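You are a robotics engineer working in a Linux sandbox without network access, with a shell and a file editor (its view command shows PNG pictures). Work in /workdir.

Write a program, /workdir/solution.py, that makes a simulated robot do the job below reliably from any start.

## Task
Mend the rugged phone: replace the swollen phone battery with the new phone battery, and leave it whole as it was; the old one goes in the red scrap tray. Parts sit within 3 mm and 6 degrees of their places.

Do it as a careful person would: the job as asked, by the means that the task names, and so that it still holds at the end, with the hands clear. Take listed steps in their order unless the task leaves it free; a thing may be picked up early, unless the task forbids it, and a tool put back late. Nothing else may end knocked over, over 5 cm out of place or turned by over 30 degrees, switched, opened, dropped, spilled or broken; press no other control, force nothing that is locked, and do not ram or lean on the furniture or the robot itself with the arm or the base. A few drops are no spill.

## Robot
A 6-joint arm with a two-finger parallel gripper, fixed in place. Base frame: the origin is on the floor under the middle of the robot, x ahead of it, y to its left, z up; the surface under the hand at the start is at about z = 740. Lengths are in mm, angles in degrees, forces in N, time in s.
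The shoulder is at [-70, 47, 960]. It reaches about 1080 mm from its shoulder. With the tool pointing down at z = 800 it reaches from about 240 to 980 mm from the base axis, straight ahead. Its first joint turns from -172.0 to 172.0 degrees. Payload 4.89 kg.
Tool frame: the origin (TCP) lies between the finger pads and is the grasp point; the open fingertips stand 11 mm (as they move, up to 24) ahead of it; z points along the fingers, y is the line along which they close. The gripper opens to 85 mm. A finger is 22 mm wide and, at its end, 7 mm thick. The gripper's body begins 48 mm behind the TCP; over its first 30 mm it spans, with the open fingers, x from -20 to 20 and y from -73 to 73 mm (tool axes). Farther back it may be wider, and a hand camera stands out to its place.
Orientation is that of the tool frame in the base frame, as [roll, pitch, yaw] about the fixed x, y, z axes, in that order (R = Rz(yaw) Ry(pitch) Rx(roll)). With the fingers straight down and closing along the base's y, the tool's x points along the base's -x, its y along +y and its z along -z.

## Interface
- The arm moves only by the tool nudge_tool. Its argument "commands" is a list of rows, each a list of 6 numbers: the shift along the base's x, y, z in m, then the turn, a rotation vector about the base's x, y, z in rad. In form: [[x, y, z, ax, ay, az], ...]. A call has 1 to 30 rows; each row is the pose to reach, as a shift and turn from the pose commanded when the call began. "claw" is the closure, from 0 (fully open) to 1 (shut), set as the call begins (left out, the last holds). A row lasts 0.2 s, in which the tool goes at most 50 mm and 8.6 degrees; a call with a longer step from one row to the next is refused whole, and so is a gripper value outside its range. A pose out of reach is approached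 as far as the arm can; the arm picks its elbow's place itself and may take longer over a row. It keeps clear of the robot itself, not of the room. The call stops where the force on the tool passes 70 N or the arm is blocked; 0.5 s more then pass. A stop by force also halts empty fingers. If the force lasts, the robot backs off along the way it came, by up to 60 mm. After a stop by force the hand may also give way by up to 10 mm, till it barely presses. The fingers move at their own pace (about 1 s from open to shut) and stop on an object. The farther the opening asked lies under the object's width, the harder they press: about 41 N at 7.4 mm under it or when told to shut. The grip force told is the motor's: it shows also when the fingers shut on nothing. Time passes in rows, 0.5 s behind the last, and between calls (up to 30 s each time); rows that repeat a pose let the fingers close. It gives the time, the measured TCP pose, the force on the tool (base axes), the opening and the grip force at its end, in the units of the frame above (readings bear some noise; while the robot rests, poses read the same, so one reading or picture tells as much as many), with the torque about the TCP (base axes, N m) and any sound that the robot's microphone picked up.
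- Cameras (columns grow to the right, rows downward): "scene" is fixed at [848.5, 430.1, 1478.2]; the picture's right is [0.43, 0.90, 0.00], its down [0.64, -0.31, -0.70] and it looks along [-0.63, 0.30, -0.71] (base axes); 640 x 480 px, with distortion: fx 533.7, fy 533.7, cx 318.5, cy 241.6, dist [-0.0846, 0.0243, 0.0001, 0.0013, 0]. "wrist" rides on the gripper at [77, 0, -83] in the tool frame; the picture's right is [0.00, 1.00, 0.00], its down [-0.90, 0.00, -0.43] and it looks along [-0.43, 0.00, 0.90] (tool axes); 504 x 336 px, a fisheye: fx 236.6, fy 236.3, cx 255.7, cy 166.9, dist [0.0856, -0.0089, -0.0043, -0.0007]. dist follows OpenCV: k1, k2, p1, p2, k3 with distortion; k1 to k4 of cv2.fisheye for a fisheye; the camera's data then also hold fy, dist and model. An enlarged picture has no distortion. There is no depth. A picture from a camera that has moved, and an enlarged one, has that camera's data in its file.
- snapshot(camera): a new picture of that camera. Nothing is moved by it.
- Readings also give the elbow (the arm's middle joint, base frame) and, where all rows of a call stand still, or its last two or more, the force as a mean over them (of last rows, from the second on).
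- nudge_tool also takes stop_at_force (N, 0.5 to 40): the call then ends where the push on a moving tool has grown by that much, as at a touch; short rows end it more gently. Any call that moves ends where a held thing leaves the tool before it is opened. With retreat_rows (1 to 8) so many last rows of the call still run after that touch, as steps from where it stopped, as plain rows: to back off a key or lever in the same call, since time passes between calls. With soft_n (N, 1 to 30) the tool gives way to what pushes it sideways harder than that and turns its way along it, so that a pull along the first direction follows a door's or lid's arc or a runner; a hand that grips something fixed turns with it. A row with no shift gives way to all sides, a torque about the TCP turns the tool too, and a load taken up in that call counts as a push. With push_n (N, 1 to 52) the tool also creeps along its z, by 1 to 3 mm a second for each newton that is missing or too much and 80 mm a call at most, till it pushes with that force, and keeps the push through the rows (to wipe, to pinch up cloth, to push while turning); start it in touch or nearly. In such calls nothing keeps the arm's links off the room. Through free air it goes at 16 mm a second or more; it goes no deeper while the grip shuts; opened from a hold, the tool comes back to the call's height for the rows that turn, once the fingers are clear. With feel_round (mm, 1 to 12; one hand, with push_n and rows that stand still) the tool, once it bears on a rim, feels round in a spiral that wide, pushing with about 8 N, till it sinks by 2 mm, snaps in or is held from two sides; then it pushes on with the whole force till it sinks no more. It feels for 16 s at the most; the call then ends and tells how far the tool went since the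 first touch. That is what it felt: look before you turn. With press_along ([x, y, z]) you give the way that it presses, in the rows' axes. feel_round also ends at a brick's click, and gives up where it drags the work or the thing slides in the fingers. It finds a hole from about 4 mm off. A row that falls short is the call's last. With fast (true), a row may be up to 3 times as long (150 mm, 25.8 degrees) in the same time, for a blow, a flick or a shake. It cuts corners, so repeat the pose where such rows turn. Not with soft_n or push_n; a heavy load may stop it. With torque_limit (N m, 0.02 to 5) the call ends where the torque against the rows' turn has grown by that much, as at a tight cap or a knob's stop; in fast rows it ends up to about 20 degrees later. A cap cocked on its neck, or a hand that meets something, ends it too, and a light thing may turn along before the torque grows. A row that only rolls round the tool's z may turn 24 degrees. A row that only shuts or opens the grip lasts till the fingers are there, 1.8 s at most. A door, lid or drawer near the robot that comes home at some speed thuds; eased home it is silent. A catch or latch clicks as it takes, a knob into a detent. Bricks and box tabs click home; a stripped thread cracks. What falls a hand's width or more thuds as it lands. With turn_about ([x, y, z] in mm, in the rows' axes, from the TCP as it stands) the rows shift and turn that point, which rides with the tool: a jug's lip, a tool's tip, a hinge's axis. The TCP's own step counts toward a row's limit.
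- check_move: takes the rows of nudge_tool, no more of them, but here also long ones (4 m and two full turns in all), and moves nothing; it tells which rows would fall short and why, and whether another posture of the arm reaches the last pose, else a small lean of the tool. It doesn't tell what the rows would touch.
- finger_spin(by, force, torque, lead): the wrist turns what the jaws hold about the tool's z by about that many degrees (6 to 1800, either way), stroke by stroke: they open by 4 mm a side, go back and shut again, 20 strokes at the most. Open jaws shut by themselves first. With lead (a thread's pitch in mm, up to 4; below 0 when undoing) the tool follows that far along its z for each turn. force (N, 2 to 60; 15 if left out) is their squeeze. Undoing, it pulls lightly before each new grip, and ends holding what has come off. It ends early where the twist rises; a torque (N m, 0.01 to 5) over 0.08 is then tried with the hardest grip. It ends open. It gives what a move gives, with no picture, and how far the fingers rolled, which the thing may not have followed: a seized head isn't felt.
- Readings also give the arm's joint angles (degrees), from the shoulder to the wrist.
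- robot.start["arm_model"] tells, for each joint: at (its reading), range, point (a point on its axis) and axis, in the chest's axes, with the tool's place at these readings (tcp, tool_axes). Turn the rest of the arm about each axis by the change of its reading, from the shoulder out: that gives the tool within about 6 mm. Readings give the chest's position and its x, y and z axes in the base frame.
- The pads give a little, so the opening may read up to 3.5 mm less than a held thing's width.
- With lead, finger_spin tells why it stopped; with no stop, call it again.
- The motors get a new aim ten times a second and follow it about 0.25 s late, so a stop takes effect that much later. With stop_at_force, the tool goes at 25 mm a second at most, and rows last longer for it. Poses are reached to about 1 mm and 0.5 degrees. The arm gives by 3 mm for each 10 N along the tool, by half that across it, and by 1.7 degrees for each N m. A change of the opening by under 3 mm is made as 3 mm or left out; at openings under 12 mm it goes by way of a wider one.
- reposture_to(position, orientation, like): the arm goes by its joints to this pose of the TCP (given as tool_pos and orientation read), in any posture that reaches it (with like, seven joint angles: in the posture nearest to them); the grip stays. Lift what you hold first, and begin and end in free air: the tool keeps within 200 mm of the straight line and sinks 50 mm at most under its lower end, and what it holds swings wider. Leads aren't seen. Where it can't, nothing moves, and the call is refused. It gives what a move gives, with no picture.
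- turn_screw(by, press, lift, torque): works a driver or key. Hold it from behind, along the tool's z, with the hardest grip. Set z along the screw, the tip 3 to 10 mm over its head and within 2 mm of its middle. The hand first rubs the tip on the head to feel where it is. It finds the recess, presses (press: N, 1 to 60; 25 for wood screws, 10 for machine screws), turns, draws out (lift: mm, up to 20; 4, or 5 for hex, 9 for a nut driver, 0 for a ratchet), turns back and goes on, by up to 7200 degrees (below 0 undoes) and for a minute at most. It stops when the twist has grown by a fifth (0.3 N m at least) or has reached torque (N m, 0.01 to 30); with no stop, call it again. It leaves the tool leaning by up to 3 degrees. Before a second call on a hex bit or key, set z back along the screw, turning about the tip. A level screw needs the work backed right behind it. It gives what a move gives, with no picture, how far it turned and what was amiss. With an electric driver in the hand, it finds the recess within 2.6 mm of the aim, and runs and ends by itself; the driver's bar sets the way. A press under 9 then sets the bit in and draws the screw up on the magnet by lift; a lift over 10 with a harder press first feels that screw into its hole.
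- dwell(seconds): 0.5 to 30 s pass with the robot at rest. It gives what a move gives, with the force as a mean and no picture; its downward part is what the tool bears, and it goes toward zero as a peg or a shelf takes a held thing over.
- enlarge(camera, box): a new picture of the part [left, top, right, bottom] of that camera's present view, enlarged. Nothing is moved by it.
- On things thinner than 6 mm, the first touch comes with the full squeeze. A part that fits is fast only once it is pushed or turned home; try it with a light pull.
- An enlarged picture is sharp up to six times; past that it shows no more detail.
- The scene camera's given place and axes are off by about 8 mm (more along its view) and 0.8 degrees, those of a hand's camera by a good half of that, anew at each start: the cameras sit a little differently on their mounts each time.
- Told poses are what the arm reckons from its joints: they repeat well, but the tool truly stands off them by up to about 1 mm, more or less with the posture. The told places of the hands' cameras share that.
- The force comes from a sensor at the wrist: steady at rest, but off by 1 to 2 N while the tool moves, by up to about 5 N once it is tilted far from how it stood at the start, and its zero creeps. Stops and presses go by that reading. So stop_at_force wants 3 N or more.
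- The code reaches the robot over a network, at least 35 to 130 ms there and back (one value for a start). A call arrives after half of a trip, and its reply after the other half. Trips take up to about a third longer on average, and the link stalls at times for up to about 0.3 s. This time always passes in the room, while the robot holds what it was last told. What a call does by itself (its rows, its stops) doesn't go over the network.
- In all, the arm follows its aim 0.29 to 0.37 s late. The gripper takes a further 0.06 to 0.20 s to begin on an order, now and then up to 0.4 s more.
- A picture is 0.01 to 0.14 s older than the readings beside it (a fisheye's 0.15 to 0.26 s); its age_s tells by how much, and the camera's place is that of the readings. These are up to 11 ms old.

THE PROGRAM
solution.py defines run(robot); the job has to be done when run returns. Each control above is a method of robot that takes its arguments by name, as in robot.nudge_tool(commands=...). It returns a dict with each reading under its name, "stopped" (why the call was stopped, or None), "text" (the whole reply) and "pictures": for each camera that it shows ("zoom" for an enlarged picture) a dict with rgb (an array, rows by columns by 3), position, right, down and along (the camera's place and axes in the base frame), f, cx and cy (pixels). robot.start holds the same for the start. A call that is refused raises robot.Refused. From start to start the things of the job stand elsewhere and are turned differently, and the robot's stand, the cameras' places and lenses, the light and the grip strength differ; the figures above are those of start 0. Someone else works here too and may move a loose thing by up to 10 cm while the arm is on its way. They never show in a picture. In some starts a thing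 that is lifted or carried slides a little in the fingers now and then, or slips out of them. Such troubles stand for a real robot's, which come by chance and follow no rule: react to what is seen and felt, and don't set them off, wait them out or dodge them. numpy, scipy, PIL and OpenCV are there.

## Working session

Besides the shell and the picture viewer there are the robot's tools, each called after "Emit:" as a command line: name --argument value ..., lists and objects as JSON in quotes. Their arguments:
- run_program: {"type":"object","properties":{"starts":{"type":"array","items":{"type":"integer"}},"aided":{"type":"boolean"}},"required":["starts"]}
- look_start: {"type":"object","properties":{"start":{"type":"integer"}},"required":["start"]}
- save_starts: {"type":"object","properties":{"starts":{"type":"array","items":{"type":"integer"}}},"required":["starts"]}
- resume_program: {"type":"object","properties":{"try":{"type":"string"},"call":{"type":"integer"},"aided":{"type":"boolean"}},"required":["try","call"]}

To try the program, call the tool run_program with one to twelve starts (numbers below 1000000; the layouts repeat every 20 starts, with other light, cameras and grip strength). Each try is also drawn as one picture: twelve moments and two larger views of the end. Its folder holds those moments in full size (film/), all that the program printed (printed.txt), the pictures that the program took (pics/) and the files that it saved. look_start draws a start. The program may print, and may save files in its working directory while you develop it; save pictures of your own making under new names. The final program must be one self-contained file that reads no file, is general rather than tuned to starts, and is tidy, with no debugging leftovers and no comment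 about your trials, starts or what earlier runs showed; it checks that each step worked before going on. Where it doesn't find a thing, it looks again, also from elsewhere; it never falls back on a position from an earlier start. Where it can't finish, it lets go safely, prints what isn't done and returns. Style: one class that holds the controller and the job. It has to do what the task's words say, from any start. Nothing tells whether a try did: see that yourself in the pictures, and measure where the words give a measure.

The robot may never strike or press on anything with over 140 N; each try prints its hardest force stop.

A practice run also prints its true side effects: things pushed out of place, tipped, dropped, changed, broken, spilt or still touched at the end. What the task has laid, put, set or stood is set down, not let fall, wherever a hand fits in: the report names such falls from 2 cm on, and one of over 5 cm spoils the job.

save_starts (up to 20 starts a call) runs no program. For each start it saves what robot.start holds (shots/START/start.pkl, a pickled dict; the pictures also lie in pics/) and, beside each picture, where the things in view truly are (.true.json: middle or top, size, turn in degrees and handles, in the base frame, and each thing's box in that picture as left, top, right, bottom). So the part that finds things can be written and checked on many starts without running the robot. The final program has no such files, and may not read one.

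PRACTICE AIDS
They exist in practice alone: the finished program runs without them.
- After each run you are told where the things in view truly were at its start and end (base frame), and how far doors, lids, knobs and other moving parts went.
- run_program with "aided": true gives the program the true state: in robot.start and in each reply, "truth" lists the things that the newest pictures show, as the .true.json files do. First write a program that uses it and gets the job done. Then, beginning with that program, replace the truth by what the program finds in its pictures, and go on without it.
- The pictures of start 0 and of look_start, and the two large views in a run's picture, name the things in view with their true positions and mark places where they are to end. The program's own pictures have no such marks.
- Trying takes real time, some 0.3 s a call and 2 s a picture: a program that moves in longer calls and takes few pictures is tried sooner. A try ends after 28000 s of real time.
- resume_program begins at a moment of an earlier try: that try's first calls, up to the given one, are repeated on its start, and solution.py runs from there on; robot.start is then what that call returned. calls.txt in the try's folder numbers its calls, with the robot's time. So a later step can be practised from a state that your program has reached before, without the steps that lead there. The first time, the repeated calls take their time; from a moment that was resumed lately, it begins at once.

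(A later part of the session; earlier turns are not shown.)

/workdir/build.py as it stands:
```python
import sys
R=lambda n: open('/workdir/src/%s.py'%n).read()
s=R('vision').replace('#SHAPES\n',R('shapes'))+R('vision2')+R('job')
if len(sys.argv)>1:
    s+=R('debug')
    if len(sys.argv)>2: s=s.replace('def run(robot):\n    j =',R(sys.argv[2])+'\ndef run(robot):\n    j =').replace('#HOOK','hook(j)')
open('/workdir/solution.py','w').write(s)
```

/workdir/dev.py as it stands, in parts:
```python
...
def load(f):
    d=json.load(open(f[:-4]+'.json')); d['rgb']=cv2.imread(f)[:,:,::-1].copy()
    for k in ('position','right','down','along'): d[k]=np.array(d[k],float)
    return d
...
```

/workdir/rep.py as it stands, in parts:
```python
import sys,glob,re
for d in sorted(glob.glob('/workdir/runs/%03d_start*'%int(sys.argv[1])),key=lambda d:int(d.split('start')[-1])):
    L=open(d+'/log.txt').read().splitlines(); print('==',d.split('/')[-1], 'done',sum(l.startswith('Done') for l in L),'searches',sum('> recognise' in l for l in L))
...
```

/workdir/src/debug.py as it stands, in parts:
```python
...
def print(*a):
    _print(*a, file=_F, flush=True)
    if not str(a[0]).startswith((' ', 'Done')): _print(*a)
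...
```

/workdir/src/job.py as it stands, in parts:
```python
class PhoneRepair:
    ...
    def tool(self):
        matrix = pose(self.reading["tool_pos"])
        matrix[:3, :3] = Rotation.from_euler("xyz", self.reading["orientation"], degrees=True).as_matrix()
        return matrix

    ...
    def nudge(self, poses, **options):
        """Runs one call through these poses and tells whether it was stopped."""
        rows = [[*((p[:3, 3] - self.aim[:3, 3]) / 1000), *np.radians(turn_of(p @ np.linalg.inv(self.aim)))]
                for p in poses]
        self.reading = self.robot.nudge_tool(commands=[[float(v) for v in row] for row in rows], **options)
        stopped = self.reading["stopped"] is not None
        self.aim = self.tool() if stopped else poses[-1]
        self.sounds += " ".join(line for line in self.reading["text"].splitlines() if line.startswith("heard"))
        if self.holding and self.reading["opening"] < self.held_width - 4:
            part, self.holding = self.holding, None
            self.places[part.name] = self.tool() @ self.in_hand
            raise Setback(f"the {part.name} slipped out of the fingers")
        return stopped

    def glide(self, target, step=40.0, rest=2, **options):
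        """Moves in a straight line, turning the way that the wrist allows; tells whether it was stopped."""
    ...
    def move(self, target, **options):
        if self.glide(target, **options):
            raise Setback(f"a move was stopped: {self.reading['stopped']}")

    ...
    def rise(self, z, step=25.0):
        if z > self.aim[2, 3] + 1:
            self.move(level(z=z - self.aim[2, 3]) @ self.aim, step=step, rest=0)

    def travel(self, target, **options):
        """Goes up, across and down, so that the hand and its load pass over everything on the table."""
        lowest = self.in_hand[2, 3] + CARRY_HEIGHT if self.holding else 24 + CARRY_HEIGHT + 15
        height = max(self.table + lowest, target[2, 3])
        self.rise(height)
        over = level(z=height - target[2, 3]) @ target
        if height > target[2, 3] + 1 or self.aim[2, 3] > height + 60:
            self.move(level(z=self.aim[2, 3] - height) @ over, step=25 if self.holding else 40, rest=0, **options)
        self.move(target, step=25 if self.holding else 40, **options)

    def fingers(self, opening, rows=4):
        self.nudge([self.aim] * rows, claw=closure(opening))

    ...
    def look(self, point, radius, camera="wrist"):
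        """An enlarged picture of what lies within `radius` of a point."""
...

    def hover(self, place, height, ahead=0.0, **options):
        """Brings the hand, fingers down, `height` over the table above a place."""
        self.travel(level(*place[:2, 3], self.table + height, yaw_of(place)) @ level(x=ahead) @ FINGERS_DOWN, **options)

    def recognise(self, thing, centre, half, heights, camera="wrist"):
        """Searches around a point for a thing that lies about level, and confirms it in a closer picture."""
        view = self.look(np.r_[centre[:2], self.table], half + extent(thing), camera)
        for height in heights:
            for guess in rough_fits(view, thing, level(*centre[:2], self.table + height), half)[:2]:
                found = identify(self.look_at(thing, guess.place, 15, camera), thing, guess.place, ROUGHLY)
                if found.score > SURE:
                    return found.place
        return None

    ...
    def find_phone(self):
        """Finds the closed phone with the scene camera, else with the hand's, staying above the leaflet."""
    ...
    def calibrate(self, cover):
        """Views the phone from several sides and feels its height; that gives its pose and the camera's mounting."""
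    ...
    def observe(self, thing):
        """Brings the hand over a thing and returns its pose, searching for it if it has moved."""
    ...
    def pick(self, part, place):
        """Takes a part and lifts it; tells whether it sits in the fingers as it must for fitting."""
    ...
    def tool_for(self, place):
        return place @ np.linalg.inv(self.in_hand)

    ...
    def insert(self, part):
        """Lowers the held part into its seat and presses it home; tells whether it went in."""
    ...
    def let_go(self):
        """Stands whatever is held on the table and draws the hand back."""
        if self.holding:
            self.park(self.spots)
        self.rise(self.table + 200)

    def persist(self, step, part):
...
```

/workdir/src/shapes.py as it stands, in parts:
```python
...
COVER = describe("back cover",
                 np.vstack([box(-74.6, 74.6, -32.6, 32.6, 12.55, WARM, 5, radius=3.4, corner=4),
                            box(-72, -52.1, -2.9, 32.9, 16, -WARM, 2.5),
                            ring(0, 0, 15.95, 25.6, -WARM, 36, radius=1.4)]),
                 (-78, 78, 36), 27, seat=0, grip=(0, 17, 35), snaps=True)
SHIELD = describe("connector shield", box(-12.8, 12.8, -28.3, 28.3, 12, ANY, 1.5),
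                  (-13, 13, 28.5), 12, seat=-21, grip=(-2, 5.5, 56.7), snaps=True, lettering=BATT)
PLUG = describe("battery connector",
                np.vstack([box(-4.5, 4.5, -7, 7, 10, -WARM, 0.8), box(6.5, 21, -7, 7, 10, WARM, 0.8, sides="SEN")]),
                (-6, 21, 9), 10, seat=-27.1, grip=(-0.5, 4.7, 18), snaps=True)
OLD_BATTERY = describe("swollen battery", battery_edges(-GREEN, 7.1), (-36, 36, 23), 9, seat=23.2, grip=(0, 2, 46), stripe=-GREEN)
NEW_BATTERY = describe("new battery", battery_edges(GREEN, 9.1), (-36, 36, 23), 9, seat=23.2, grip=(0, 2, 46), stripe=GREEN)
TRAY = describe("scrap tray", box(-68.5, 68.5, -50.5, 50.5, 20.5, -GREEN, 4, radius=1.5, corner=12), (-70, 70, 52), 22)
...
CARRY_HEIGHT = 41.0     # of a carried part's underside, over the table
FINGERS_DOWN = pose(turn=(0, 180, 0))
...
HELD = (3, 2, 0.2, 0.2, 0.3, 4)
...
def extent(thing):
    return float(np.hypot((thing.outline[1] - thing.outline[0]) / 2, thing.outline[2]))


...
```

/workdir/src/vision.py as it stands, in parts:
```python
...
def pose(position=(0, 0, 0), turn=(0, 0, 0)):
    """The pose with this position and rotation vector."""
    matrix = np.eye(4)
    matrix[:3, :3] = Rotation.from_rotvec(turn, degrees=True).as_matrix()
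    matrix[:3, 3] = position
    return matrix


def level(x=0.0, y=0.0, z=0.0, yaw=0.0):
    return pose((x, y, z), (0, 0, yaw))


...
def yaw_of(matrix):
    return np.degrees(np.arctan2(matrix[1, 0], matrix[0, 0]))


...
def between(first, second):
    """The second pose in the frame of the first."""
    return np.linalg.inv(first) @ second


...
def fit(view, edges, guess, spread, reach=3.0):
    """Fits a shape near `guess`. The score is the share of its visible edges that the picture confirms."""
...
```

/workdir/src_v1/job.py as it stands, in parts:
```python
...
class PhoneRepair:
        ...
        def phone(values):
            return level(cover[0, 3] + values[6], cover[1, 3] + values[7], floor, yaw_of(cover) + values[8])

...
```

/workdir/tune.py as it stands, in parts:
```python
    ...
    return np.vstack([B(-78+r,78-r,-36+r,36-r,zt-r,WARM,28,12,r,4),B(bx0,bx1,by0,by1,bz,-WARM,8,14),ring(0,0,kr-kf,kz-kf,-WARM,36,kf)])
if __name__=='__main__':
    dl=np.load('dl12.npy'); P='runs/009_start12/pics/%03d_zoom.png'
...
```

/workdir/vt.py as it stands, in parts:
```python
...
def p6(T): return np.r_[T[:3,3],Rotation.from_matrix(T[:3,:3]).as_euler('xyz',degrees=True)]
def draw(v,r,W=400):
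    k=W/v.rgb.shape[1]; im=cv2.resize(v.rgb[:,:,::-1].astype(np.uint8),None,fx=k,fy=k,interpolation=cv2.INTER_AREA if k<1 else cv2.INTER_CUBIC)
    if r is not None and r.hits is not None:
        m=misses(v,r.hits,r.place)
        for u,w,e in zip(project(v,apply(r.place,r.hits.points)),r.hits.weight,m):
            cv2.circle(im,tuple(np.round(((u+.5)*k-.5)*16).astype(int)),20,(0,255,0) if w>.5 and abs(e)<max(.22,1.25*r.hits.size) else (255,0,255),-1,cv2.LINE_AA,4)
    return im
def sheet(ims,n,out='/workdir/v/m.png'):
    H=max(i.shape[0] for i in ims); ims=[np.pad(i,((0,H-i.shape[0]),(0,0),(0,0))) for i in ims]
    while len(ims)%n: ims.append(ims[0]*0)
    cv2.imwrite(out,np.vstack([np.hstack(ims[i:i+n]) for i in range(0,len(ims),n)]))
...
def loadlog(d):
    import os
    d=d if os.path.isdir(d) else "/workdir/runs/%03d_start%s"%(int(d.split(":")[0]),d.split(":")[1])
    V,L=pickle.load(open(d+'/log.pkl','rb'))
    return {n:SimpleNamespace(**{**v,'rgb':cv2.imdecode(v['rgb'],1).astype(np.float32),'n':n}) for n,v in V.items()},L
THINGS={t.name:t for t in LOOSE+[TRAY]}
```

```bash
cd /workdir; cat > t7.py <<'E'
from vt import *
import glob
# in-hand checks: first fit fixes x; later ones only z/pitch
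for d in sorted(glob.glob('runs/01[124]_start*')):
    V,L=loadlog(d); first=None; out=[]
    for e in L:
        if e['spread']==HELD:
            v=V[e['n']]; v.camera=e['camera']; t=THINGS[e['name']]
            rel=between(v.tool,e['place'])
            if first is None or first[0]!=e['name'] or abs(e['place'][2,3]-e['table'])<1.5 or abs(e['place'][2,3]-e['phone'][2,3])<1.5:
                first=(e['name'],rel); continue
            g=v.tool@first[1]
            r=fit(v,t.edges,g,(.3,.5,5,.3,2,2),4); q=p6(between(g,r.place))
            if abs(q[2])>.5 or abs(q[4])>.5 or r.score<e['score']-.03: print(d,e['n'],e['name'],'%.2f -> %.2f'%(e['score'],r.score),q)
E
python3 t7.py
```

```text
runs/012_start0 39 new battery 1.00 -> 0.95 [ 0.09 -0.62  1.23  0.02 -0.45 -0.05]
runs/012_start10 43 new battery 1.00 -> 0.85 [ 0.1  -0.02 -2.93 -0.    2.2   0.05]
runs/012_start11 39 new battery 1.00 -> 0.44 [0.02 0.   0.82 0.01 0.88 0.34]
runs/012_start13 39 new battery 1.00 -> 0.94 [ 0.06 -0.28  1.56 -0.   -0.35  0.02]
runs/012_start13 49 connector shield 0.82 -> 0.88 [ 0.03 -0.05 -0.75  0.   -0.32  0.13]
runs/012_start4 39 new battery 1.00 -> 0.45 [ 0.   -0.   -0.22  0.    0.1  -0.02]
runs/012_start4 54 back cover 0.96 -> 0.96 [-0.04  0.1  -0.6  -0.01  0.01 -0.01]
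runs/012_start5 41 new battery 1.00 -> 1.00 [ 0.01 -0.11 -1.22  0.    0.41  0.09]
runs/012_start9 39 new battery 0.83 -> 0.42 [ 0.01  0.    1.06 -0.    0.73  0.03]
runs/012_start9 49 connector shield 0.82 -> 0.88 [ 0.03 -0.16 -0.22  0.01 -0.73  0.15]
runs/014_start15 39 new battery 0.79 -> 0.93 [ 0.02 -0.11 -2.13 -0.02 -1.1  -0.06]
runs/014_start15 40 new battery 0.86 -> 0.96 [ 0.02 -0.11 -2.08 -0.02 -1.1  -0.09]
runs/014_start15 41 new battery 0.86 -> 0.96 [ 0.01 -0.11 -2.09 -0.02 -1.09 -0.08]
runs/014_start15 42 new battery 0.85 -> 0.96 [ 0.01 -0.1  -2.04 -0.01 -1.2  -0.1 ]
runs/014_start15 43 new battery 0.86 -> 0.96 [ 0.01 -0.1  -2.04 -0.01 -1.17 -0.12]
runs/014_start15 44 new battery 0.85 -> 0.96 [ 0.02 -0.12 -2.03 -0.01 -1.2  -0.09]
runs/014_start15 48 new battery 1.00 -> 0.96 [ 0.04 -0.1   0.77 -0.01 -0.81 -0.13]
runs/014_start19 40 new battery 1.00 -> 0.96 [ 0.06 -0.14  0.78 -0.02 -0.8  -0.17]
runs/014_start19 50 connector shield 0.81 -> 0.91 [ 0.02  0.15 -0.52  0.    0.83 -0.07]
runs/014_start20 37 swollen battery 0.69 -> 0.69 [-0.04  0.06 -0.29 -0.   -0.62  0.04]
runs/014_start20 47 new battery 1.00 -> 0.96 [ 0.06 -0.09  0.84 -0.02 -0.94 -0.15]
runs/014_start21 50 new battery 0.78 -> 0.09 [-0.01  0.    0.93 -0.   -0.14 -0.08]
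runs/014_start21 51 new battery 0.91 -> 0.09 [-0.01 -0.    0.92 -0.   -0.14 -0.04]
runs/014_start22 43 new battery 0.60 -> 0.93 [ 0.03 -0.12 -2.51 -0.02 -0.45 -0.4 ]
runs/014_start23 71 back cover 0.95 -> 0.95 [ 0.03  0.01 -0.54  0.   -0.06 -0.11]
runs/014_start26 39 new battery 0.98 -> 0.92 [ 0.05 -0.03  0.72 -0.01 -0.9  -0.1 ]
runs/014_start28 44 new battery 1.00 -> 0.93 [ 0.05 -0.04  1.   -0.02 -1.   -0.05]
runs/014_start34 47 new battery 1.00 -> 0.95 [ 0.05 -0.04  0.86 -0.01 -0.89  0.02]
runs/014_start34 62 back cover 0.34 -> 0.94 [ 0.03  0.18 -4.89  0.01 -0.13 -0.29]
runs/014_start36 39 new battery 1.00 -> 0.96 [ 0.04 -0.11  0.89 -0.02 -0.92 -0.16]
```

```bash
cd /workdir; python3 - <<'E'
p='src/job.py'; s=open(p).read()
def rep(a,b):
    global s
    assert s.count(a)==1,(s.count(a),a); s=s.replace(a,b)
rep("""        stopped = self.reading["stopped"] is not None
""","""        stopped = self.reading["stopped"] is not None or np.linalg.norm((self.tool() - poses[-1])[:3, 3]) > 20
""")
a=s.index("    def travel("); b=s.index("    def fingers(")
s=s[:a]+'''    def travel(self, target, **options):
        """Goes up, across and down, so that the hand and its load pass over everything on the table."""
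        height = self.table + CARRY_HEIGHT + (self.in_hand[2, 3] if self.holding else 39)
        step = 15 if self.holding else 40
        self.rise(height, step)
        if target[2, 3] < height - 1:
            self.move(level(z=height - target[2, 3]) @ target, step=step, rest=0, **options)
        self.move(target, step=step, **options)

'''+s[b:]
a=s.index("    def hover("); b=s.index("    def recognise(")
s=s[:a]+'''    def hover(self, place, height, ahead=0.0, **options):
        """Brings the hand, fingers down, `height` over the table above a place; when high, not close to the chest."""
        target = level(*place[:2, 3], self.table + height, yaw_of(place)) @ level(x=ahead) @ FINGERS_DOWN
        if height > 140:
            target[:2, 3] *= max(1.0, 445 / np.linalg.norm(target[:2, 3]))
        self.travel(target, **options)

'''+s[b:]
rep("self.rise(self.table + 200)","self.rise(self.table + 140)")
open(p,'w').write(s)
E
cat > src/drops.py <<'E'
def hook(j):
    def run():
        rng=np.random.default_rng(int(abs(j.robot.start['pictures']['scene']['position'][0])*1000))
        j.calibrate(j.find_phone())
        j.persist(j.take_out,COVER); tray=j.observe(TRAY); j.observe(NEW_BATTERY)
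        out=[]; U=rng.uniform
        for part,at in ((SHIELD,(U(-75,-45),U(-80,-25))),(PLUG,(U(5,60),U(-60,-33))),(OLD_BATTERY,(U(75,175),U(-10,15))),(NEW_BATTERY,(U(-60,40),U(28,65))),(COVER,(U(-175,-120),U(-10,50)))):
            try:
                j.pick(part,j.observe(part)); forced=part is not COVER and rng.random()<.3
                T=j.phone@level(*at,CARRY_HEIGHT-22,U(-25,25)+(90*rng.integers(2) if part is NEW_BATTERY else 0))
                if forced:
                    T=j.phone@level(*{SHIELD.name:(-150,-90),PLUG.name:(140,-90),OLD_BATTERY.name:(225,-110),NEW_BATTERY.name:(-230,-20)}[part.name],CARRY_HEIGHT-22+10)
                    j.travel(j.tool_for(T)); j.move(j.tool_for(T@pose(turn=(0,U(50,68),0)))) if part is not PLUG or rng.random()<.6 else j.move(j.tool_for(level(z=15)@T@pose(turn=(U(40,55),0,0))))
                else: j.travel(j.tool_for(T))
                j.holding=None; j.fingers(j.held_width+10); j.rise(j.table+140)
                C=level(*T[:2,3],j.table+10,yaw_of(j.bench)); ns=[]
                for dx,dy in ((0,0),(0,-110),(-110,0)):
                    j.hover(C@level(dx,dy),135,ahead=77,claw=0.0); ns.append(j.look(C[:3,3],55+extent(part)).n)
                out.append(dict(name=part.name,drop=T,views=ns,forced=forced,phone=j.phone,table=j.table,tray=tray)); j.places.pop(part.name)
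            except Setback as e:
                print('setback',e); j.holding=None; j.fingers(85); j.rise(j.table+140)
        pickle.dump(out,open('drops.pkl','wb'))
        j.hover(j.bench,230); j.glide(level(*(j.aim[:2,3]/np.linalg.norm(j.aim[:2,3])*300),j.aim[2,3],yaw_of(j.bench))@FINGERS_DOWN); print('TEXT',repr(j.reading['stopped']),j.reading['text'][:400])
    j.run=run
E
python3 build.py d drops
```

```text
(no output)
```

Emit:
run_program --starts '[0,1,3,4,5,6,7,8,9,10,11,13]'

```text
start 0: the program ran to its end; ended at 237 s after 160 calls; force stops 0; side effects: none; picture: runs/015_start0/film.png
truly, at the start (base frame, mm): new phone battery middle [57.0, 694.0, 744.0], turned 50.0 degrees; phone back cover middle [310.0, 695.0, 776.0], turned 0.0 degrees; red scrap tray top [535.0, 710.0, 744.0], turned 0.0 degrees
truly, at the end (base frame, mm): new phone battery middle [51.0, 674.0, 744.0], turned -12.0 degrees; battery connector middle [468.0, 624.0, 745.0], turned -159.0 degrees; connector shield middle [240.0, 654.0, 760.0], turned 15.0 degrees; phone back cover middle [177.0, 731.0, 766.0], turned 25.0 degrees; swollen phone battery middle [505.0, 586.0, 744.0], turned 4.0 degrees; red scrap tray top [535.0, 710.0, 744.0], turned 0.0 degrees
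setback a move was stopped: None
TEXT None t: 237.3
tool_pos: [156.7, 353.8, 970.1]
orientation: [179.9, 0.1, -179.7]
wrist_force: [0.0, 0.5, 0.1]
wrist_torque: [-0.08, 0.01, 0.0]
opening: 85.2
grip_force: 0.1
joint angles: [53.3, -16.2, 0.0, 129.7, 113.6, 90.0, 52.9]
elbow: [-17.1, -91.0, 1368.0]
out of reach, approached as far as the arm can: row 10 (row 10: the arm would meet the robot's body; short by 11.0 mm and 0.0 degrees)
joints al

start 1: the program ran to its end; ended at 237 s after 167 calls; force stops 0; side effects: none; picture: runs/015_start1/film.png
truly, at the start (base frame, mm): new phone battery middle [132.0, 659.0, 744.0], turned -83.0 degrees; phone back cover middle [310.0, 545.0, 776.0], turned 0.0 degrees; red scrap tray top [535.0, 560.0, 744.0], turned 0.0 degrees; scrap tray middle [535.0, 560.0, 751.0], turned 0.0 degrees
truly, at the end (base frame, mm): new phone battery middle [336.0, 616.0, 758.0], turned 98.0 degrees; battery connector middle [534.0, 459.0, 745.0], turned -39.0 degrees; connector shield middle [42.0, 441.0, 746.0], turned -153.0 degrees; phone back cover middle [152.0, 571.0, 766.0], turned -1.0 degrees; swollen phone battery middle [451.0, 555.0, 768.0], turned 22.0 degrees; red scrap tray top [535.0, 560.0, 744.0], turned 0.0 degrees
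TEXT None t: 237.3
tool_pos: [191.5, 336.2, 970.5]
orientation: [179.7, -0.1, -179.9]
wrist_force: [-0.6, -0.2, 0.5]
wrist_torque: [0.04, -0.07, 0.02]
opening: 85.2
grip_force: 0.1
joint angles: [46.6, -17.4, 0.0, 130.4, 113.2, 89.7, 46.5]
elbow: [-31.9, -87.0, 1365.9]
out of reach, approached as far as the arm can: row 7 (row 7: the arm would meet the robot's body; short by 15.0 mm and 0.0 degrees)
joints

start 3: the program ran to its end; ended at 220 s after 160 calls; force stops 0; side effects: none; picture: runs/015_start3/film.png
truly, at the start (base frame, mm): new phone battery middle [-6.0, 434.0, 744.0], turned -150.0 degrees; phone back cover middle [210.0, 545.0, 776.0], turned 0.0 degrees; red scrap tray top [435.0, 560.0, 744.0], turned 0.0 degrees; scrap tray middle [435.0, 560.0, 751.0], turned 0.0 degrees; speed controller middle [635.0, 520.0, 744.0], turned 0.0 degrees; motor arm middle [756.0, 512.0, 757.0], turned -178.0 degrees
truly, at the end (base frame, mm): new phone battery middle [241.0, 618.0, 751.0], turned 2.0 degrees; battery connector middle [402.0, 436.0, 745.0], turned -104.0 degrees; connector shield middle [188.0, 472.0, 746.0], turned 75.0 degrees; phone back cover middle [50.0, 540.0, 767.0], turned 21.0 degrees; swollen phone battery middle [301.0, 538.0, 771.0], turned -14.0 degrees; red scrap tray top [435.0, 560.0, 744.0], turned 0.0 degrees; scrap tray middle [435.0, 560.0, 751.0], turned 0.0 degrees; leaflet middle [86.0, 789.0, 873.0], turned 16.0 degrees
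TEXT None t: 220.3
tool_pos: [137.9, 360.5, 970.6]
orientation: [179.9, -0.1, 179.9]
wrist_force: [-0.2, 0.4, 0.7]
wrist_torque: [-0.04, -0.02, 0.0]
opening: 85.1
grip_force: 0.1
joint angles: [56.4, -15.9, 0.0, 129.4, 113.6, 89.9, 56.5]
elbow: [-10.0, -92.9, 1368.9]
out of reach, approached as far as the arm can: row 6 (row 6: the arm would meet the robot's body; short by 15.0 mm and 0.0 degrees)
joints al

start 4: the program ran to its end; ended at 232 s after 170 calls; force stops 0; side effects: none; picture: runs/015_start4/film.png
truly, at the start (base frame, mm): new phone battery middle [25.0, 783.0, 744.0], turned -123.0 degrees; phone back cover middle [210.0, 695.0, 776.0], turned 0.0 degrees; red scrap tray top [435.0, 710.0, 744.0], turned 0.0 degrees; scrap tray middle [435.0, 710.0, 751.0], turned 0.0 degrees
truly, at the end (base frame, mm): new phone battery middle [198.0, 767.0, 751.0], turned -7.0 degrees; battery connector middle [258.0, 624.0, 745.0], turned -27.0 degrees; connector shield middle [156.0, 600.0, 746.0], turned 15.0 degrees; phone back cover middle [68.0, 722.0, 768.0], turned -3.0 degrees; swollen phone battery middle [285.0, 699.0, 771.0], turned 10.0 degrees; red scrap tray top [435.0, 710.0, 744.0], turned 0.0 degrees
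TEXT None t: 231.6
tool_pos: [111.1, 364.8, 971.2]
orientation: [179.7, 0.0, 179.8]
wrist_force: [-0.8, 0.4, -0.1]
wrist_torque: [-0.06, -0.11, 0.0]
opening: 85.3
grip_force: 0.1
joint angles: [60.6, -16.1, 0.0, 129.5, 113.7, 89.9, 60.8]
elbow: [-4.1, -99.0, 1368.1]
out of reach, approached as far as the arm can: row 9 (row 9: the arm would meet the robot's body; short by 5.0 mm and 0.0 degrees)
joints allo

start 5: the program ran to its end; ended at 235 s after 180 calls; force stops 0; side effects: none; picture: runs/015_start5/film.png
truly, at the start (base frame, mm): new phone battery middle [75.0, 488.0, 744.0], turned -52.0 degrees; phone back cover middle [360.0, 545.0, 776.0], turned 0.0 degrees; red scrap tray top [585.0, 560.0, 744.0], turned 0.0 degrees; leaflet middle [275.0, 773.0, 873.0], turned -13.0 degrees; scrap tray middle [585.0, 560.0, 751.0], turned 0.0 degrees
truly, at the end (base frame, mm): new phone battery middle [394.0, 581.0, 770.0], turned 15.0 degrees; battery connector middle [392.0, 475.0, 749.0], turned 125.0 degrees; connector shield middle [289.0, 504.0, 760.0], turned -1.0 degrees; phone back cover middle [216.0, 601.0, 767.0], turned 6.0 degrees; swollen phone battery middle [540.0, 551.0, 759.0], turned 0.0 degrees; red scrap tray top [585.0, 560.0, 744.0], turned 0.0 degrees
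TEXT None t: 234.8
tool_pos: [212.2, 321.3, 970.4]
orientation: [179.6, 0.2, 179.8]
wrist_force: [-0.2, 0.4, 0.2]
wrist_torque: [-0.06, -0.01, 0.03]
opening: 85.2
grip_force: 0.2
joint angles: [42.4, -18.4, 0.0, 131.1, 113.1, 89.8, 42.6]
elbow: [-44.1, -85.0, 1362.9]
out of reach, approached as far as the arm can: row 7 (row 7: the arm would meet the robot's body; short by 7.0 mm and 0.0 degrees)
joints all

start 6: the program ran to its end; ended at 225 s after 162 calls; force stops 0; side effects: none; picture: runs/015_start6/film.png
truly, at the start (base frame, mm): new phone battery middle [416.0, 485.0, 744.0], turned -16.0 degrees; phone back cover middle [605.0, 308.0, 776.0], turned -45.0 degrees; red scrap tray top [774.0, 159.0, 744.0], turned -45.0 degrees
truly, at the end (base frame, mm): new phone battery middle [662.0, 352.0, 757.0], turned 45.0 degrees; battery connector middle [598.0, 226.0, 753.0], turned -47.0 degrees; connector shield middle [526.0, 311.0, 758.0], turned -67.0 degrees; phone back cover middle [509.0, 400.0, 772.0], turned -47.0 degrees; swollen phone battery middle [659.0, 96.0, 744.0], turned -45.0 degrees; red scrap tray top [774.0, 159.0, 744.0], turned -45.0 degrees
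TEXT None t: 224.6
tool_pos: [267.5, 137.3, 970.5]
orientation: [-179.9, 0.1, 135.0]
wrist_force: [0.1, 0.1, 0.3]
mean force: [-0.82, -0.4, -0.12]
wrist_torque: [-0.02, 0.04, 0.0]
opening: 85.3
grip_force: 0.2
joint angles: [1.1, -40.3, 0.0, 140.8, 100.4, 90.2, 46.1]
elbow: [-215.0, 2.0, 1283.8]
joints allow a turn about the tool's z of: [130.0, -220.0]
chest position: [0.2, -0.0, 960.2]
chest axes: [[1.0,

start 7: the program ran to its end; ended at 219 s after 150 calls; force stops 0; side effects: none; picture: runs/015_start7/film.png
truly, at the start (base frame, mm): new phone battery middle [591.0, 89.0, 744.0], turned -72.0 degrees; phone back cover middle [545.0, -210.0, 776.0], turned -90.0 degrees; red scrap tray top [560.0, -435.0, 744.0], turned -90.0 degrees
truly, at the end (base frame, mm): new phone battery middle [617.0, -176.0, 751.0], turned -90.0 degrees; battery connector middle [512.0, -237.0, 769.0], turned -86.0 degrees; connector shield middle [447.0, -25.0, 746.0], turned 144.0 degrees; phone back cover middle [579.0, -82.0, 768.0], turned -106.0 degrees; swollen phone battery middle [545.0, -233.0, 766.0], turned -90.0 degrees; red scrap tray top [560.0, -435.0, 744.0], turned -90.0 degrees
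setback the fingers found no room beside the swollen battery
TEXT None t: 218.9
tool_pos: [280.5, -108.0, 970.2]
orientation: [179.8, -0.1, 90.0]
wrist_force: [0.2, 0.6, 0.1]
mean force: [-0.86, 0.94, -0.25]
wrist_torque: [-0.06, 0.03, -0.01]
opening: 85.2
grip_force: 0.1
joint angles: [-59.4, -41.4, 0.0, 141.2, 99.8, 89.8, 30.6]
elbow: [-76.9, 246.1, 1279.0]
joints allow a turn about the tool's z of: [140.0, -200.0]
chest position: [0.0, -0.0, 960.0]
chest axes: [[1

start 8: the program ran to its end; ended at 242 s after 168 calls; force stops 0; side effects: none; picture: runs/015_start8/film.png
truly, at the start (base frame, mm): new phone battery middle [143.0, 365.0, 744.0], turned 106.0 degrees; phone back cover middle [260.0, 545.0, 776.0], turned 0.0 degrees; red scrap tray top [485.0, 560.0, 744.0], turned 0.0 degrees; scrap tray middle [485.0, 560.0, 751.0], turned 0.0 degrees
truly, at the end (base frame, mm): new phone battery middle [16.0, 519.0, 744.0], turned -20.0 degrees; battery connector middle [389.0, 451.0, 745.0], turned -125.0 degrees; connector shield middle [172.0, 467.0, 752.0], turned 178.0 degrees; phone back cover middle [88.0, 544.0, 770.0], turned -2.0 degrees; swollen phone battery middle [433.0, 544.0, 766.0], turned -20.0 degrees; red scrap tray top [485.0, 560.0, 744.0], turned 0.0 degrees; scrap tray middle [485.0, 560.0, 751.0], turned 0.0 degrees
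TEXT None t: 241.5
tool_pos: [167.0, 349.6, 970.8]
orientation: [179.9, 0.2, 180.0]
wrist_force: [-0.1, -0.6, 1.4]
wrist_torque: [0.1, -0.01, -0.02]
opening: 84.8
grip_force: 0.1
joint angles: [51.5, -16.5, 0.0, 129.8, 113.5, 90.1, 51.5]
elbow: [-21.0, -90.1, 1367.9]
out of reach, approached as far as the arm can: row 6 (row 6: the arm would meet the robot's body; short by 12.0 mm and 0.0 degrees)
joints al

start 9: the program ran to its end; ended at 246 s after 172 calls; force stops 0; side effects: none; picture: runs/015_start9/film.png
truly, at the start (base frame, mm): new phone battery middle [-15.0, 580.0, 744.0], turned 176.0 degrees; phone back cover middle [210.0, 645.0, 776.0], turned 0.0 degrees; red scrap tray top [435.0, 660.0, 744.0], turned 0.0 degrees
truly, at the end (base frame, mm): new phone battery middle [-55.0, 623.0, 744.0], turned 1.0 degrees; battery connector middle [314.0, 568.0, 745.0], turned -159.0 degrees; connector shield middle [146.0, 555.0, 746.0], turned 6.0 degrees; phone back cover middle [85.0, 703.0, 766.0], turned 12.0 degrees; swollen phone battery middle [295.0, 659.0, 771.0], turned -11.0 degrees; red scrap tray top [435.0, 660.0, 744.0], turned 0.0 degrees
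TEXT None t: 246.3
tool_pos: [118.8, 364.0, 970.0]
orientation: [179.6, -0.1, 179.8]
wrist_force: [0.3, 0.1, -0.3]
wrist_torque: [-0.02, 0.04, 0.0]
opening: 85.3
grip_force: 0.0
joint angles: [59.3, -16.1, 0.0, 129.7, 113.9, 89.7, 59.5]
elbow: [-6.0, -97.8, 1368.1]
out of reach, approached as far as the arm can: row 8 (row 8: the arm would meet the robot's body; short by 8.0 mm and 0.0 degrees)
joints allow

start 10: the program ran to its end; ended at 238 s after 164 calls; force stops 0; side effects: none; picture: runs/015_start10/film.png
truly, at the start (base frame, mm): new phone battery middle [63.0, 666.0, 744.0], turned 180.0 degrees; phone back cover middle [210.0, 545.0, 776.0], turned 0.0 degrees; red scrap tray top [435.0, 560.0, 744.0], turned 0.0 degrees
truly, at the end (base frame, mm): new phone battery middle [241.0, 573.0, 770.0], turned 17.0 degrees; battery connector middle [236.0, 466.0, 745.0], turned -149.0 degrees; connector shield middle [149.0, 487.0, 761.0], turned 168.0 degrees; phone back cover middle [38.0, 598.0, 765.0], turned 7.0 degrees; swollen phone battery middle [400.0, 436.0, 744.0], turned 0.0 degrees; red scrap tray top [435.0, 560.0, 744.0], turned 0.0 degrees; scrap tray middle [435.0, 560.0, 751.0], turned 0.0 degrees
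TEXT None t: 238.3
tool_pos: [138.7, 359.3, 970.3]
orientation: [179.7, -0.1, -179.8]
wrist_force: [-0.2, 0.1, 0.6]
wrist_torque: [-0.01, -0.03, -0.01]
opening: 85.1
grip_force: 0.1
joint angles: [56.2, -16.1, 0.0, 129.6, 113.7, 89.8, 55.9]
elbow: [-11.1, -94.1, 1368.0]
out of reach, approached as far as the arm can: row 6 (row 6: the arm would meet the robot's body; short by 15.0 mm and 0.0 degrees)
joints

start 11: the program ran to its end; ended at 236 s after 169 calls; force stops 0; side effects: none; picture: runs/015_start11/film.png
truly, at the start (base frame, mm): new phone battery middle [75.0, 734.0, 744.0], turned -165.0 degrees; phone back cover middle [210.0, 645.0, 776.0], turned 0.0 degrees; red scrap tray top [435.0, 660.0, 744.0], turned 0.0 degrees
truly, at the end (base frame, mm): new phone battery middle [203.0, 735.0, 744.0], turned -13.0 degrees; battery connector middle [198.0, 578.0, 749.0], turned -160.0 degrees; connector shield middle [45.0, 557.0, 751.0], turned -13.0 degrees; phone back cover middle [57.0, 644.0, 767.0], turned -22.0 degrees; swollen phone battery middle [407.0, 537.0, 744.0], turned -20.0 degrees; red scrap tray top [435.0, 660.0, 744.0], turned 0.0 degrees
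TEXT None t: 235.8
tool_pos: [119.5, 363.5, 970.3]
orientation: [179.8, -0.2, 179.9]
wrist_force: [1.0, 0.1, 0.1]
wrist_torque: [-0.04, 0.17, 0.0]
opening: 85.2
grip_force: 0.0
joint angles: [59.2, -16.0, 0.0, 129.5, 113.6, 89.7, 59.2]
elbow: [-6.0, -97.1, 1369.1]
out of reach, approached as far as the arm can: row 8 (row 8: the arm would meet the robot's body; short by 7.0 mm and 0.0 degrees)
joints allow

start 13: the program ran to its end; ended at 213 s after 163 calls; force stops 0; side effects: none; picture: runs/015_start13/film.png
truly, at the start (base frame, mm): new phone battery middle [149.0, 565.0, 744.0], turned 28.0 degrees; phone back cover middle [360.0, 595.0, 776.0], turned 0.0 degrees; red scrap tray top [585.0, 610.0, 744.0], turned 0.0 degrees
truly, at the end (base frame, mm): new phone battery middle [114.0, 594.0, 744.0], turned -12.0 degrees; battery connector middle [342.0, 598.0, 769.0], turned 17.0 degrees; connector shield middle [322.0, 532.0, 759.0], turned -5.0 degrees; phone back cover middle [217.0, 649.0, 766.0], turned 17.0 degrees; swollen phone battery middle [495.0, 590.0, 769.0], turned -28.0 degrees; red scrap tray top [585.0, 610.0, 744.0], turned 0.0 degrees
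setback the fingers found no room beside the battery connector
TEXT None t: 212.5
tool_pos: [200.2, 331.4, 970.9]
orientation: [179.8, 0.1, -180.0]
wrist_force: [0.6, 0.6, 0.4]
wrist_torque: [-0.09, 0.1, 0.01]
opening: 85.2
grip_force: 0.0
joint angles: [45.1, -17.6, 0.0, 130.5, 113.1, 89.9, 45.1]
elbow: [-35.0, -85.9, 1364.9]
out of reach, approached as far as the arm can: row 8 (row 8: the arm would meet the robot's body; short by 9.0 mm and 0.0 degrees)
joints allow
```

```bash
cd /workdir; grep -B4 '^setback' runs/015_start0/log.txt | cut -c1-200; cat > dv.py <<'E'
from vt import *
import glob
def drops(run,name=None):
    for d in sorted(glob.glob('runs/%03d_start*'%run),key=lambda d:int(d.split('start')[-1])):
        V,L=loadlog(d)
        for e in pickle.load(open(d+'/drops.pkl','rb')):
            if name is None or name in e['name']: yield d.split('start')[-1],e,[V[n] for n in e['views']]
if __name__=='__main__':
    ims=[]
    for s,e,vs in drops(int(sys.argv[1]),sys.argv[2]):
        for v in vs[:2]:
            im=draw(v,None,300); cv2.putText(im,s+('F' if e['forced'] else ''),(5,20),0,.7,(0,255,255),2); ims.append(im)
    print(vs[0].rgb.shape); sheet(ims,6)
E
python3 dv.py 15 'battery conn'; cp v/m.png v/m1.png; python3 dv.py 15 shield; cp v/m.png v/m2.png;  python3 dv.py 15 'n'
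```

```text
    #111 t160 [224.96, -111.17, 53.8, -0.1, -0.1, 0.3] err [0.1, -0.6, 0.1] F [0.0, 1.0, -0.4] op 46.0 39.7 j6 40.3  
    #112 t163 [241.86, -112.79, 44.1, 0.3, 50.3, 0.1] err [-2.5, -2.2, -0.1] F [2.0, 2.2, -1.2] op 46.0 40.0 j6 21.7  
    #113 t165 [241.86, -112.69, 44.2, 0.3, 50.3, 0.1] err [-2.5, -2.1, -0.0] F [2.2, 2.2, -0.8] op 56.0 0.0 j6 21.7  
    #114 t166 [240.36, -114.29, 80.9, 0.4, 50.1, 0.1] err [0.0, 0.0, 0.0] F [1.5, 2.1, -0.7] op 56.0 0.0 j6 21.8  
setback a move was stopped: None
(504, 504, 3)
(504, 504, 3)
(504, 504, 3)
```

View /workdir/v/m1.png

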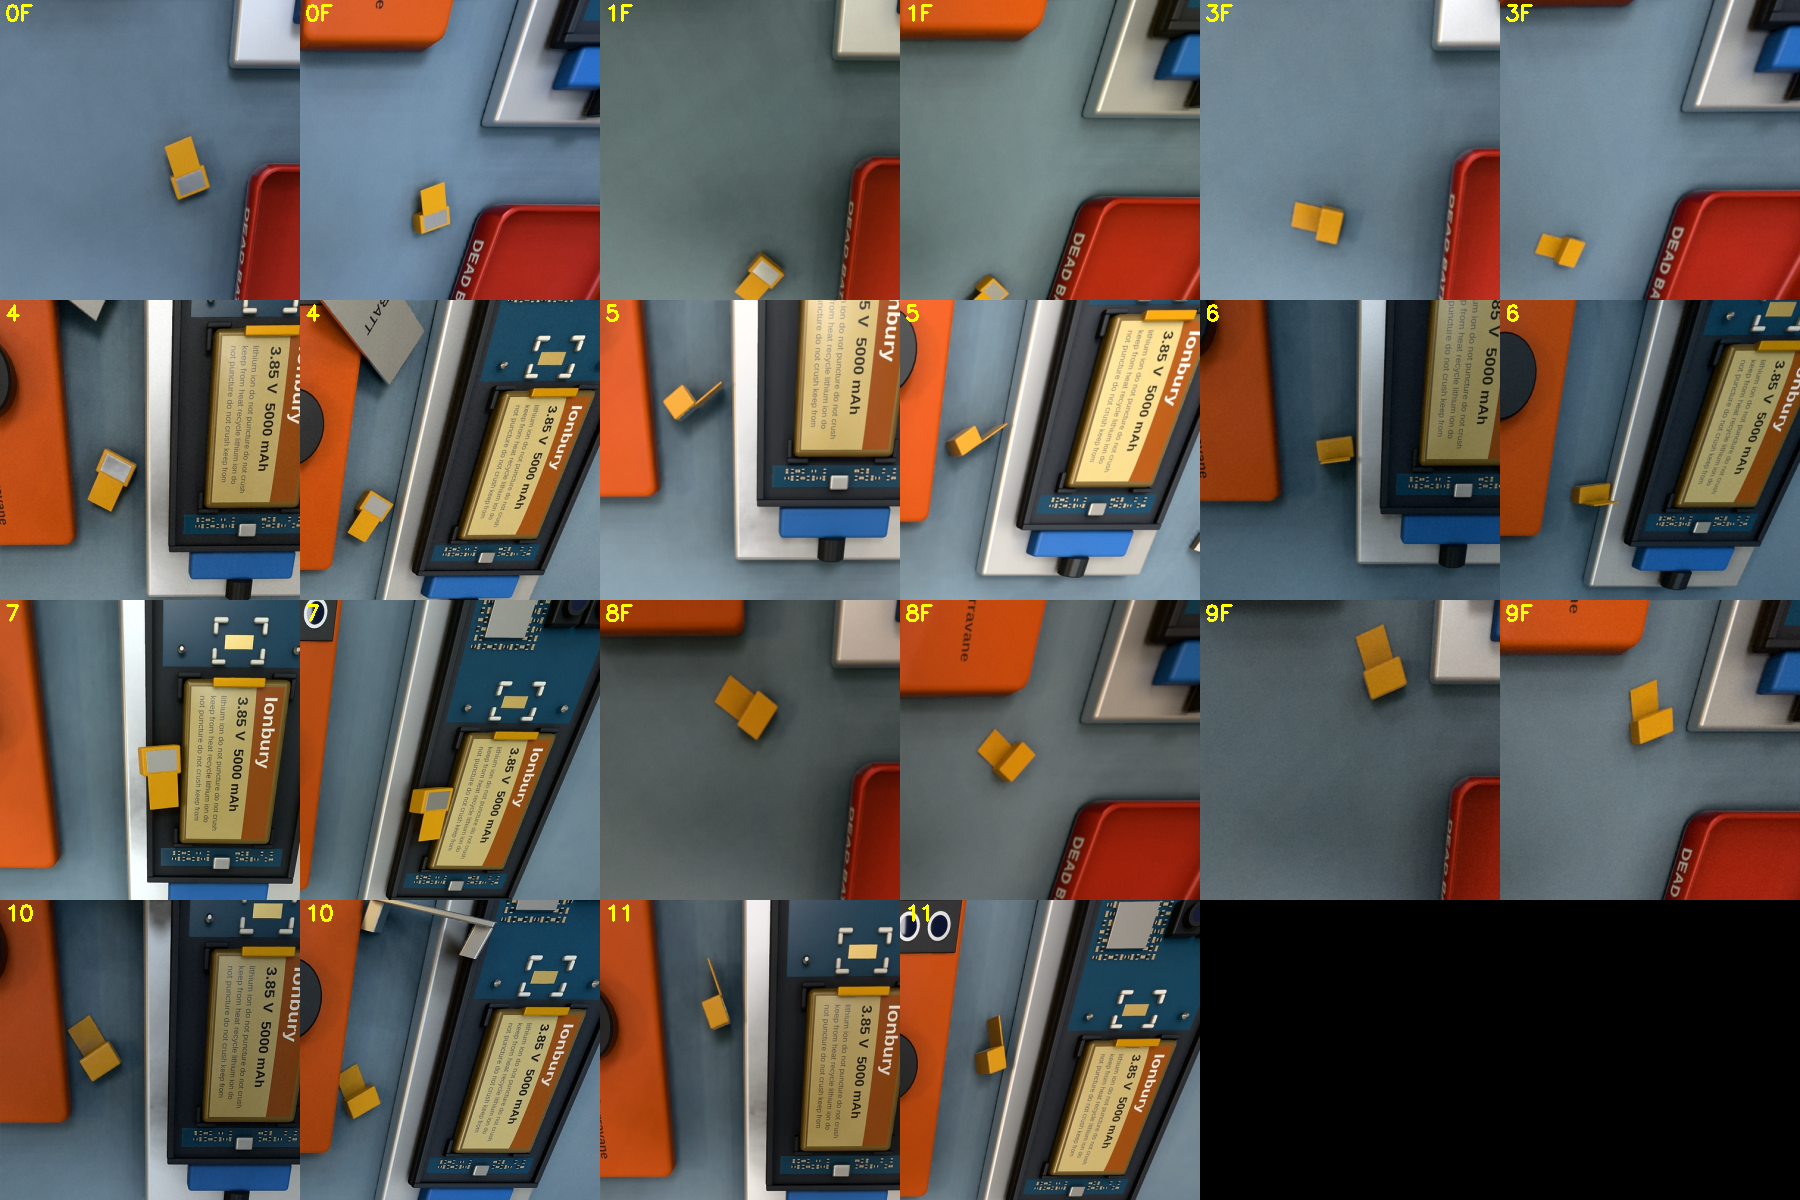

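View /workdir/v/m2.png

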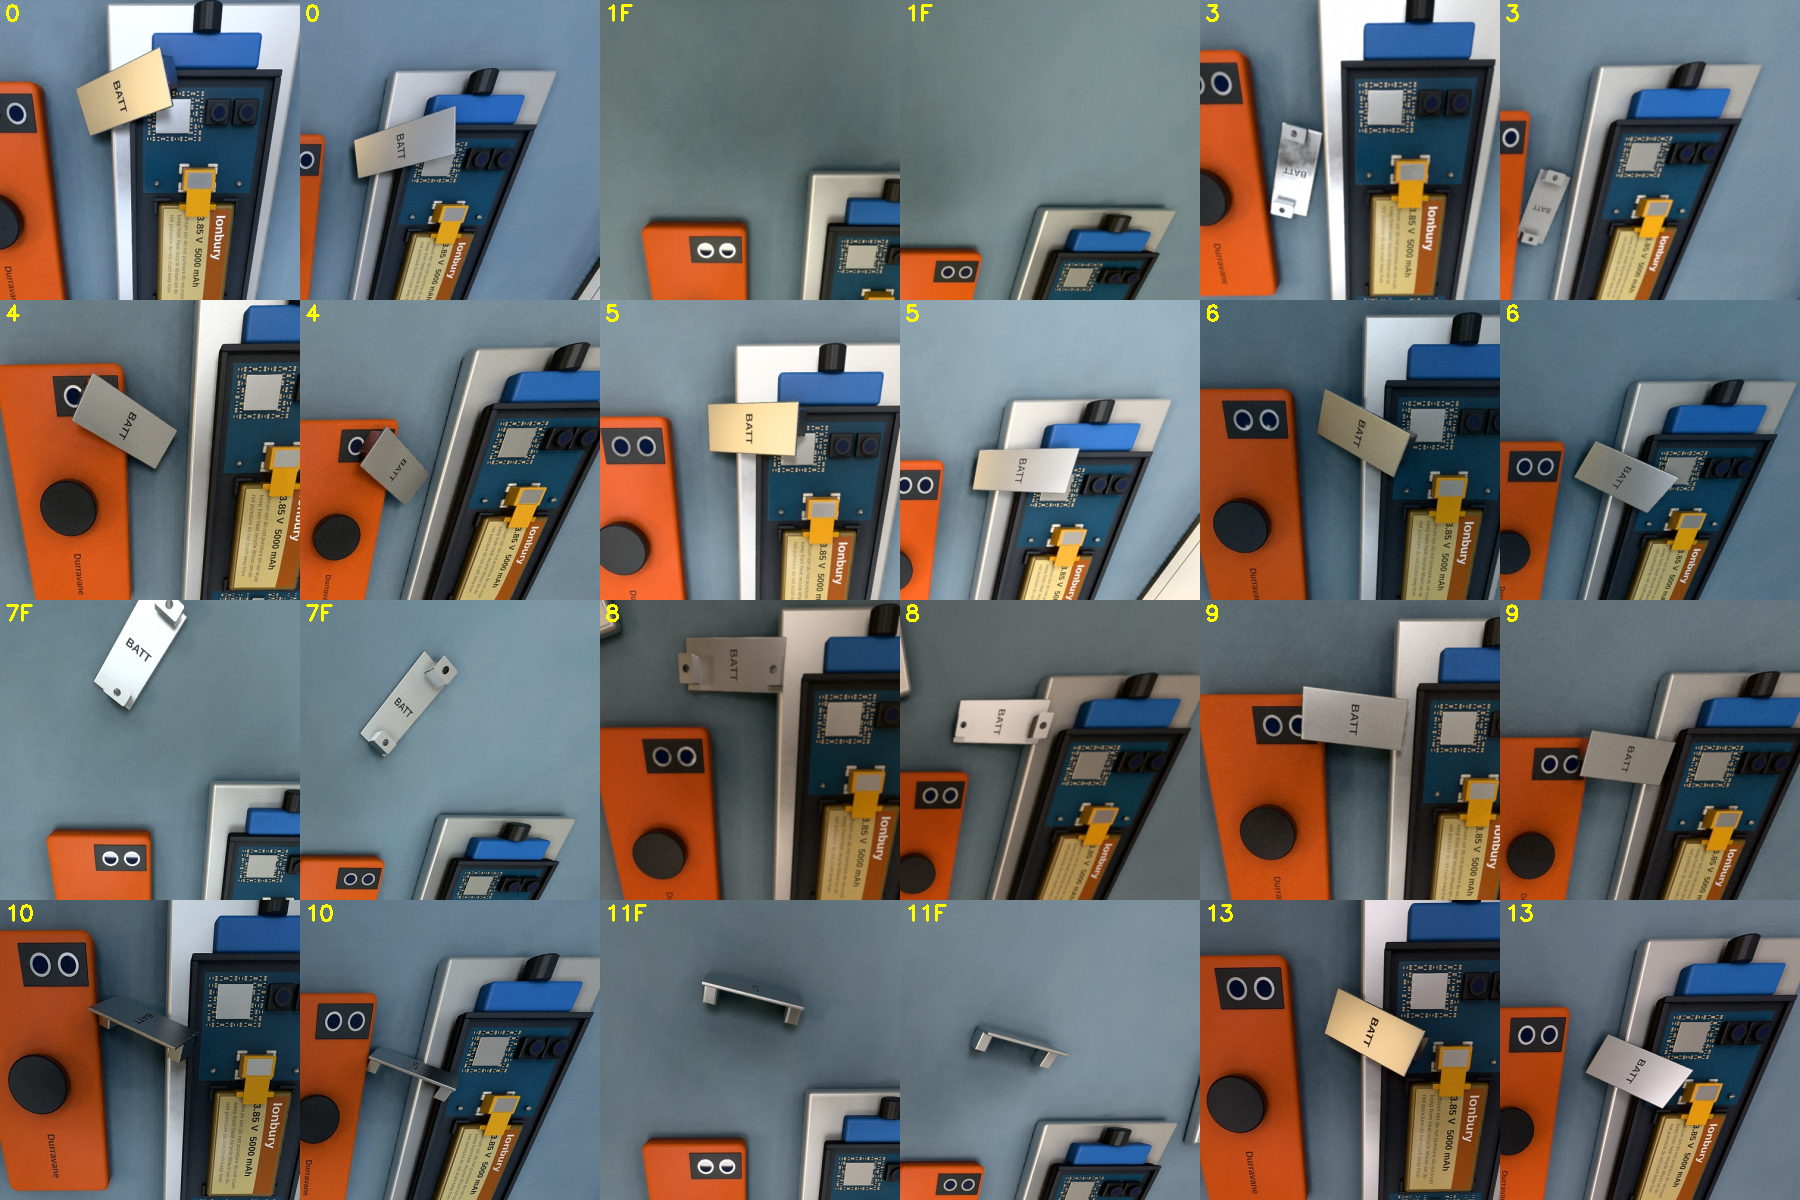

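```bash
cd /workdir; cat > /tmp/x.py <<'E'
import sys; sys.path.insert(0,'/workdir')
from dv import *
ims=[]
for nm in ('swollen','new','cover'):
    for s,e,vs in drops(15,nm):
        im=draw(vs[0],None,250); cv2.putText(im,s+('F' if e['forced'] else ''),(5,20),0,.7,(0,255,255),2); ims.append(im)
sheet(ims,7)
E
python3 /tmp/x.py; grep -B12 -A1 'connector slipped' runs/014_start21/log.txt | cut -c1-170 | grep -v ' fit '; grep -A30 'connector slipped' runs/014_start21/log.txt | grep MEASURE
```

```text
    #84 t126 [-27.27, -0.05, 28.8, -0.2, -0.1, -0.02] err [0.4, -0.1, 0.1] F [0.1, -0.9, 0.2] op 26.9 0.0 j6 54.7  
    #85 t128 [-27.27, -0.05, 28.9, -0.2, -0.1, -0.02] err [0.4, -0.1, 0.2] F [0.1, -1.2, 0.4] op 18.1 28.4 j6 54.7  
  > check_grip battery connector
  GRIP battery connector True [0.02, 0.17, -28.89, 0.2, 0.08, -0.03]
    #87 t130 [-27.07, 0.25, 38.8, -0.2, -0.1, -0.02] err [0.6, 0.2, 0.1] F [0.4, -0.8, 0.2] op 18.1 28.5 j6 54.7  heard: pop
  > set_down
    #88 t131 [-27.27, 0.05, 48.4, -0.2, -0.1, -0.02] err [0.4, -0.0, 0.5] F [0.1, -0.8, -0.2] op 18.1 29.2 j6 54.7  
    #89 t134 [114.29, -100.6, 48.4, -0.2, -0.1, -0.02] err [-0.2, -0.5, 0.5] F [-0.5, -0.3, -0.5] op 18.1 28.6 j6 37.3  
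    #90 t136 [114.39, -100.5, 17.3, -0.2, -0.1, -0.02] err [-0.1, -0.4, 0.4] F [0.2, -0.8, 0.1] op 18.1 29.1 j6 37.3  
    #91 t138 [114.49, -100.5, 11.1, -0.2, -0.1, -0.02] err [0.0, 0.0, 0.0] F [-1.0, -1.0, 3.7] op 0.0 23.1 j6 37.3 stopped in row 8: the force on the tool changed by as m
Trying again: the battery connector slipped out of the fingers.
    #92 t140 [114.09, -100.7, 177.2, -0.2, -0.1, -0.02] err [-0.4, -0.2, -0.8] F [0.4, -0.8, -0.3] op 0.0 23.0 j6 37.3  
  MEASURE battery connector None
  MEASURE battery connector [114.12, -91.5, -22.0, 0.0, 0.0, -7.45]
```

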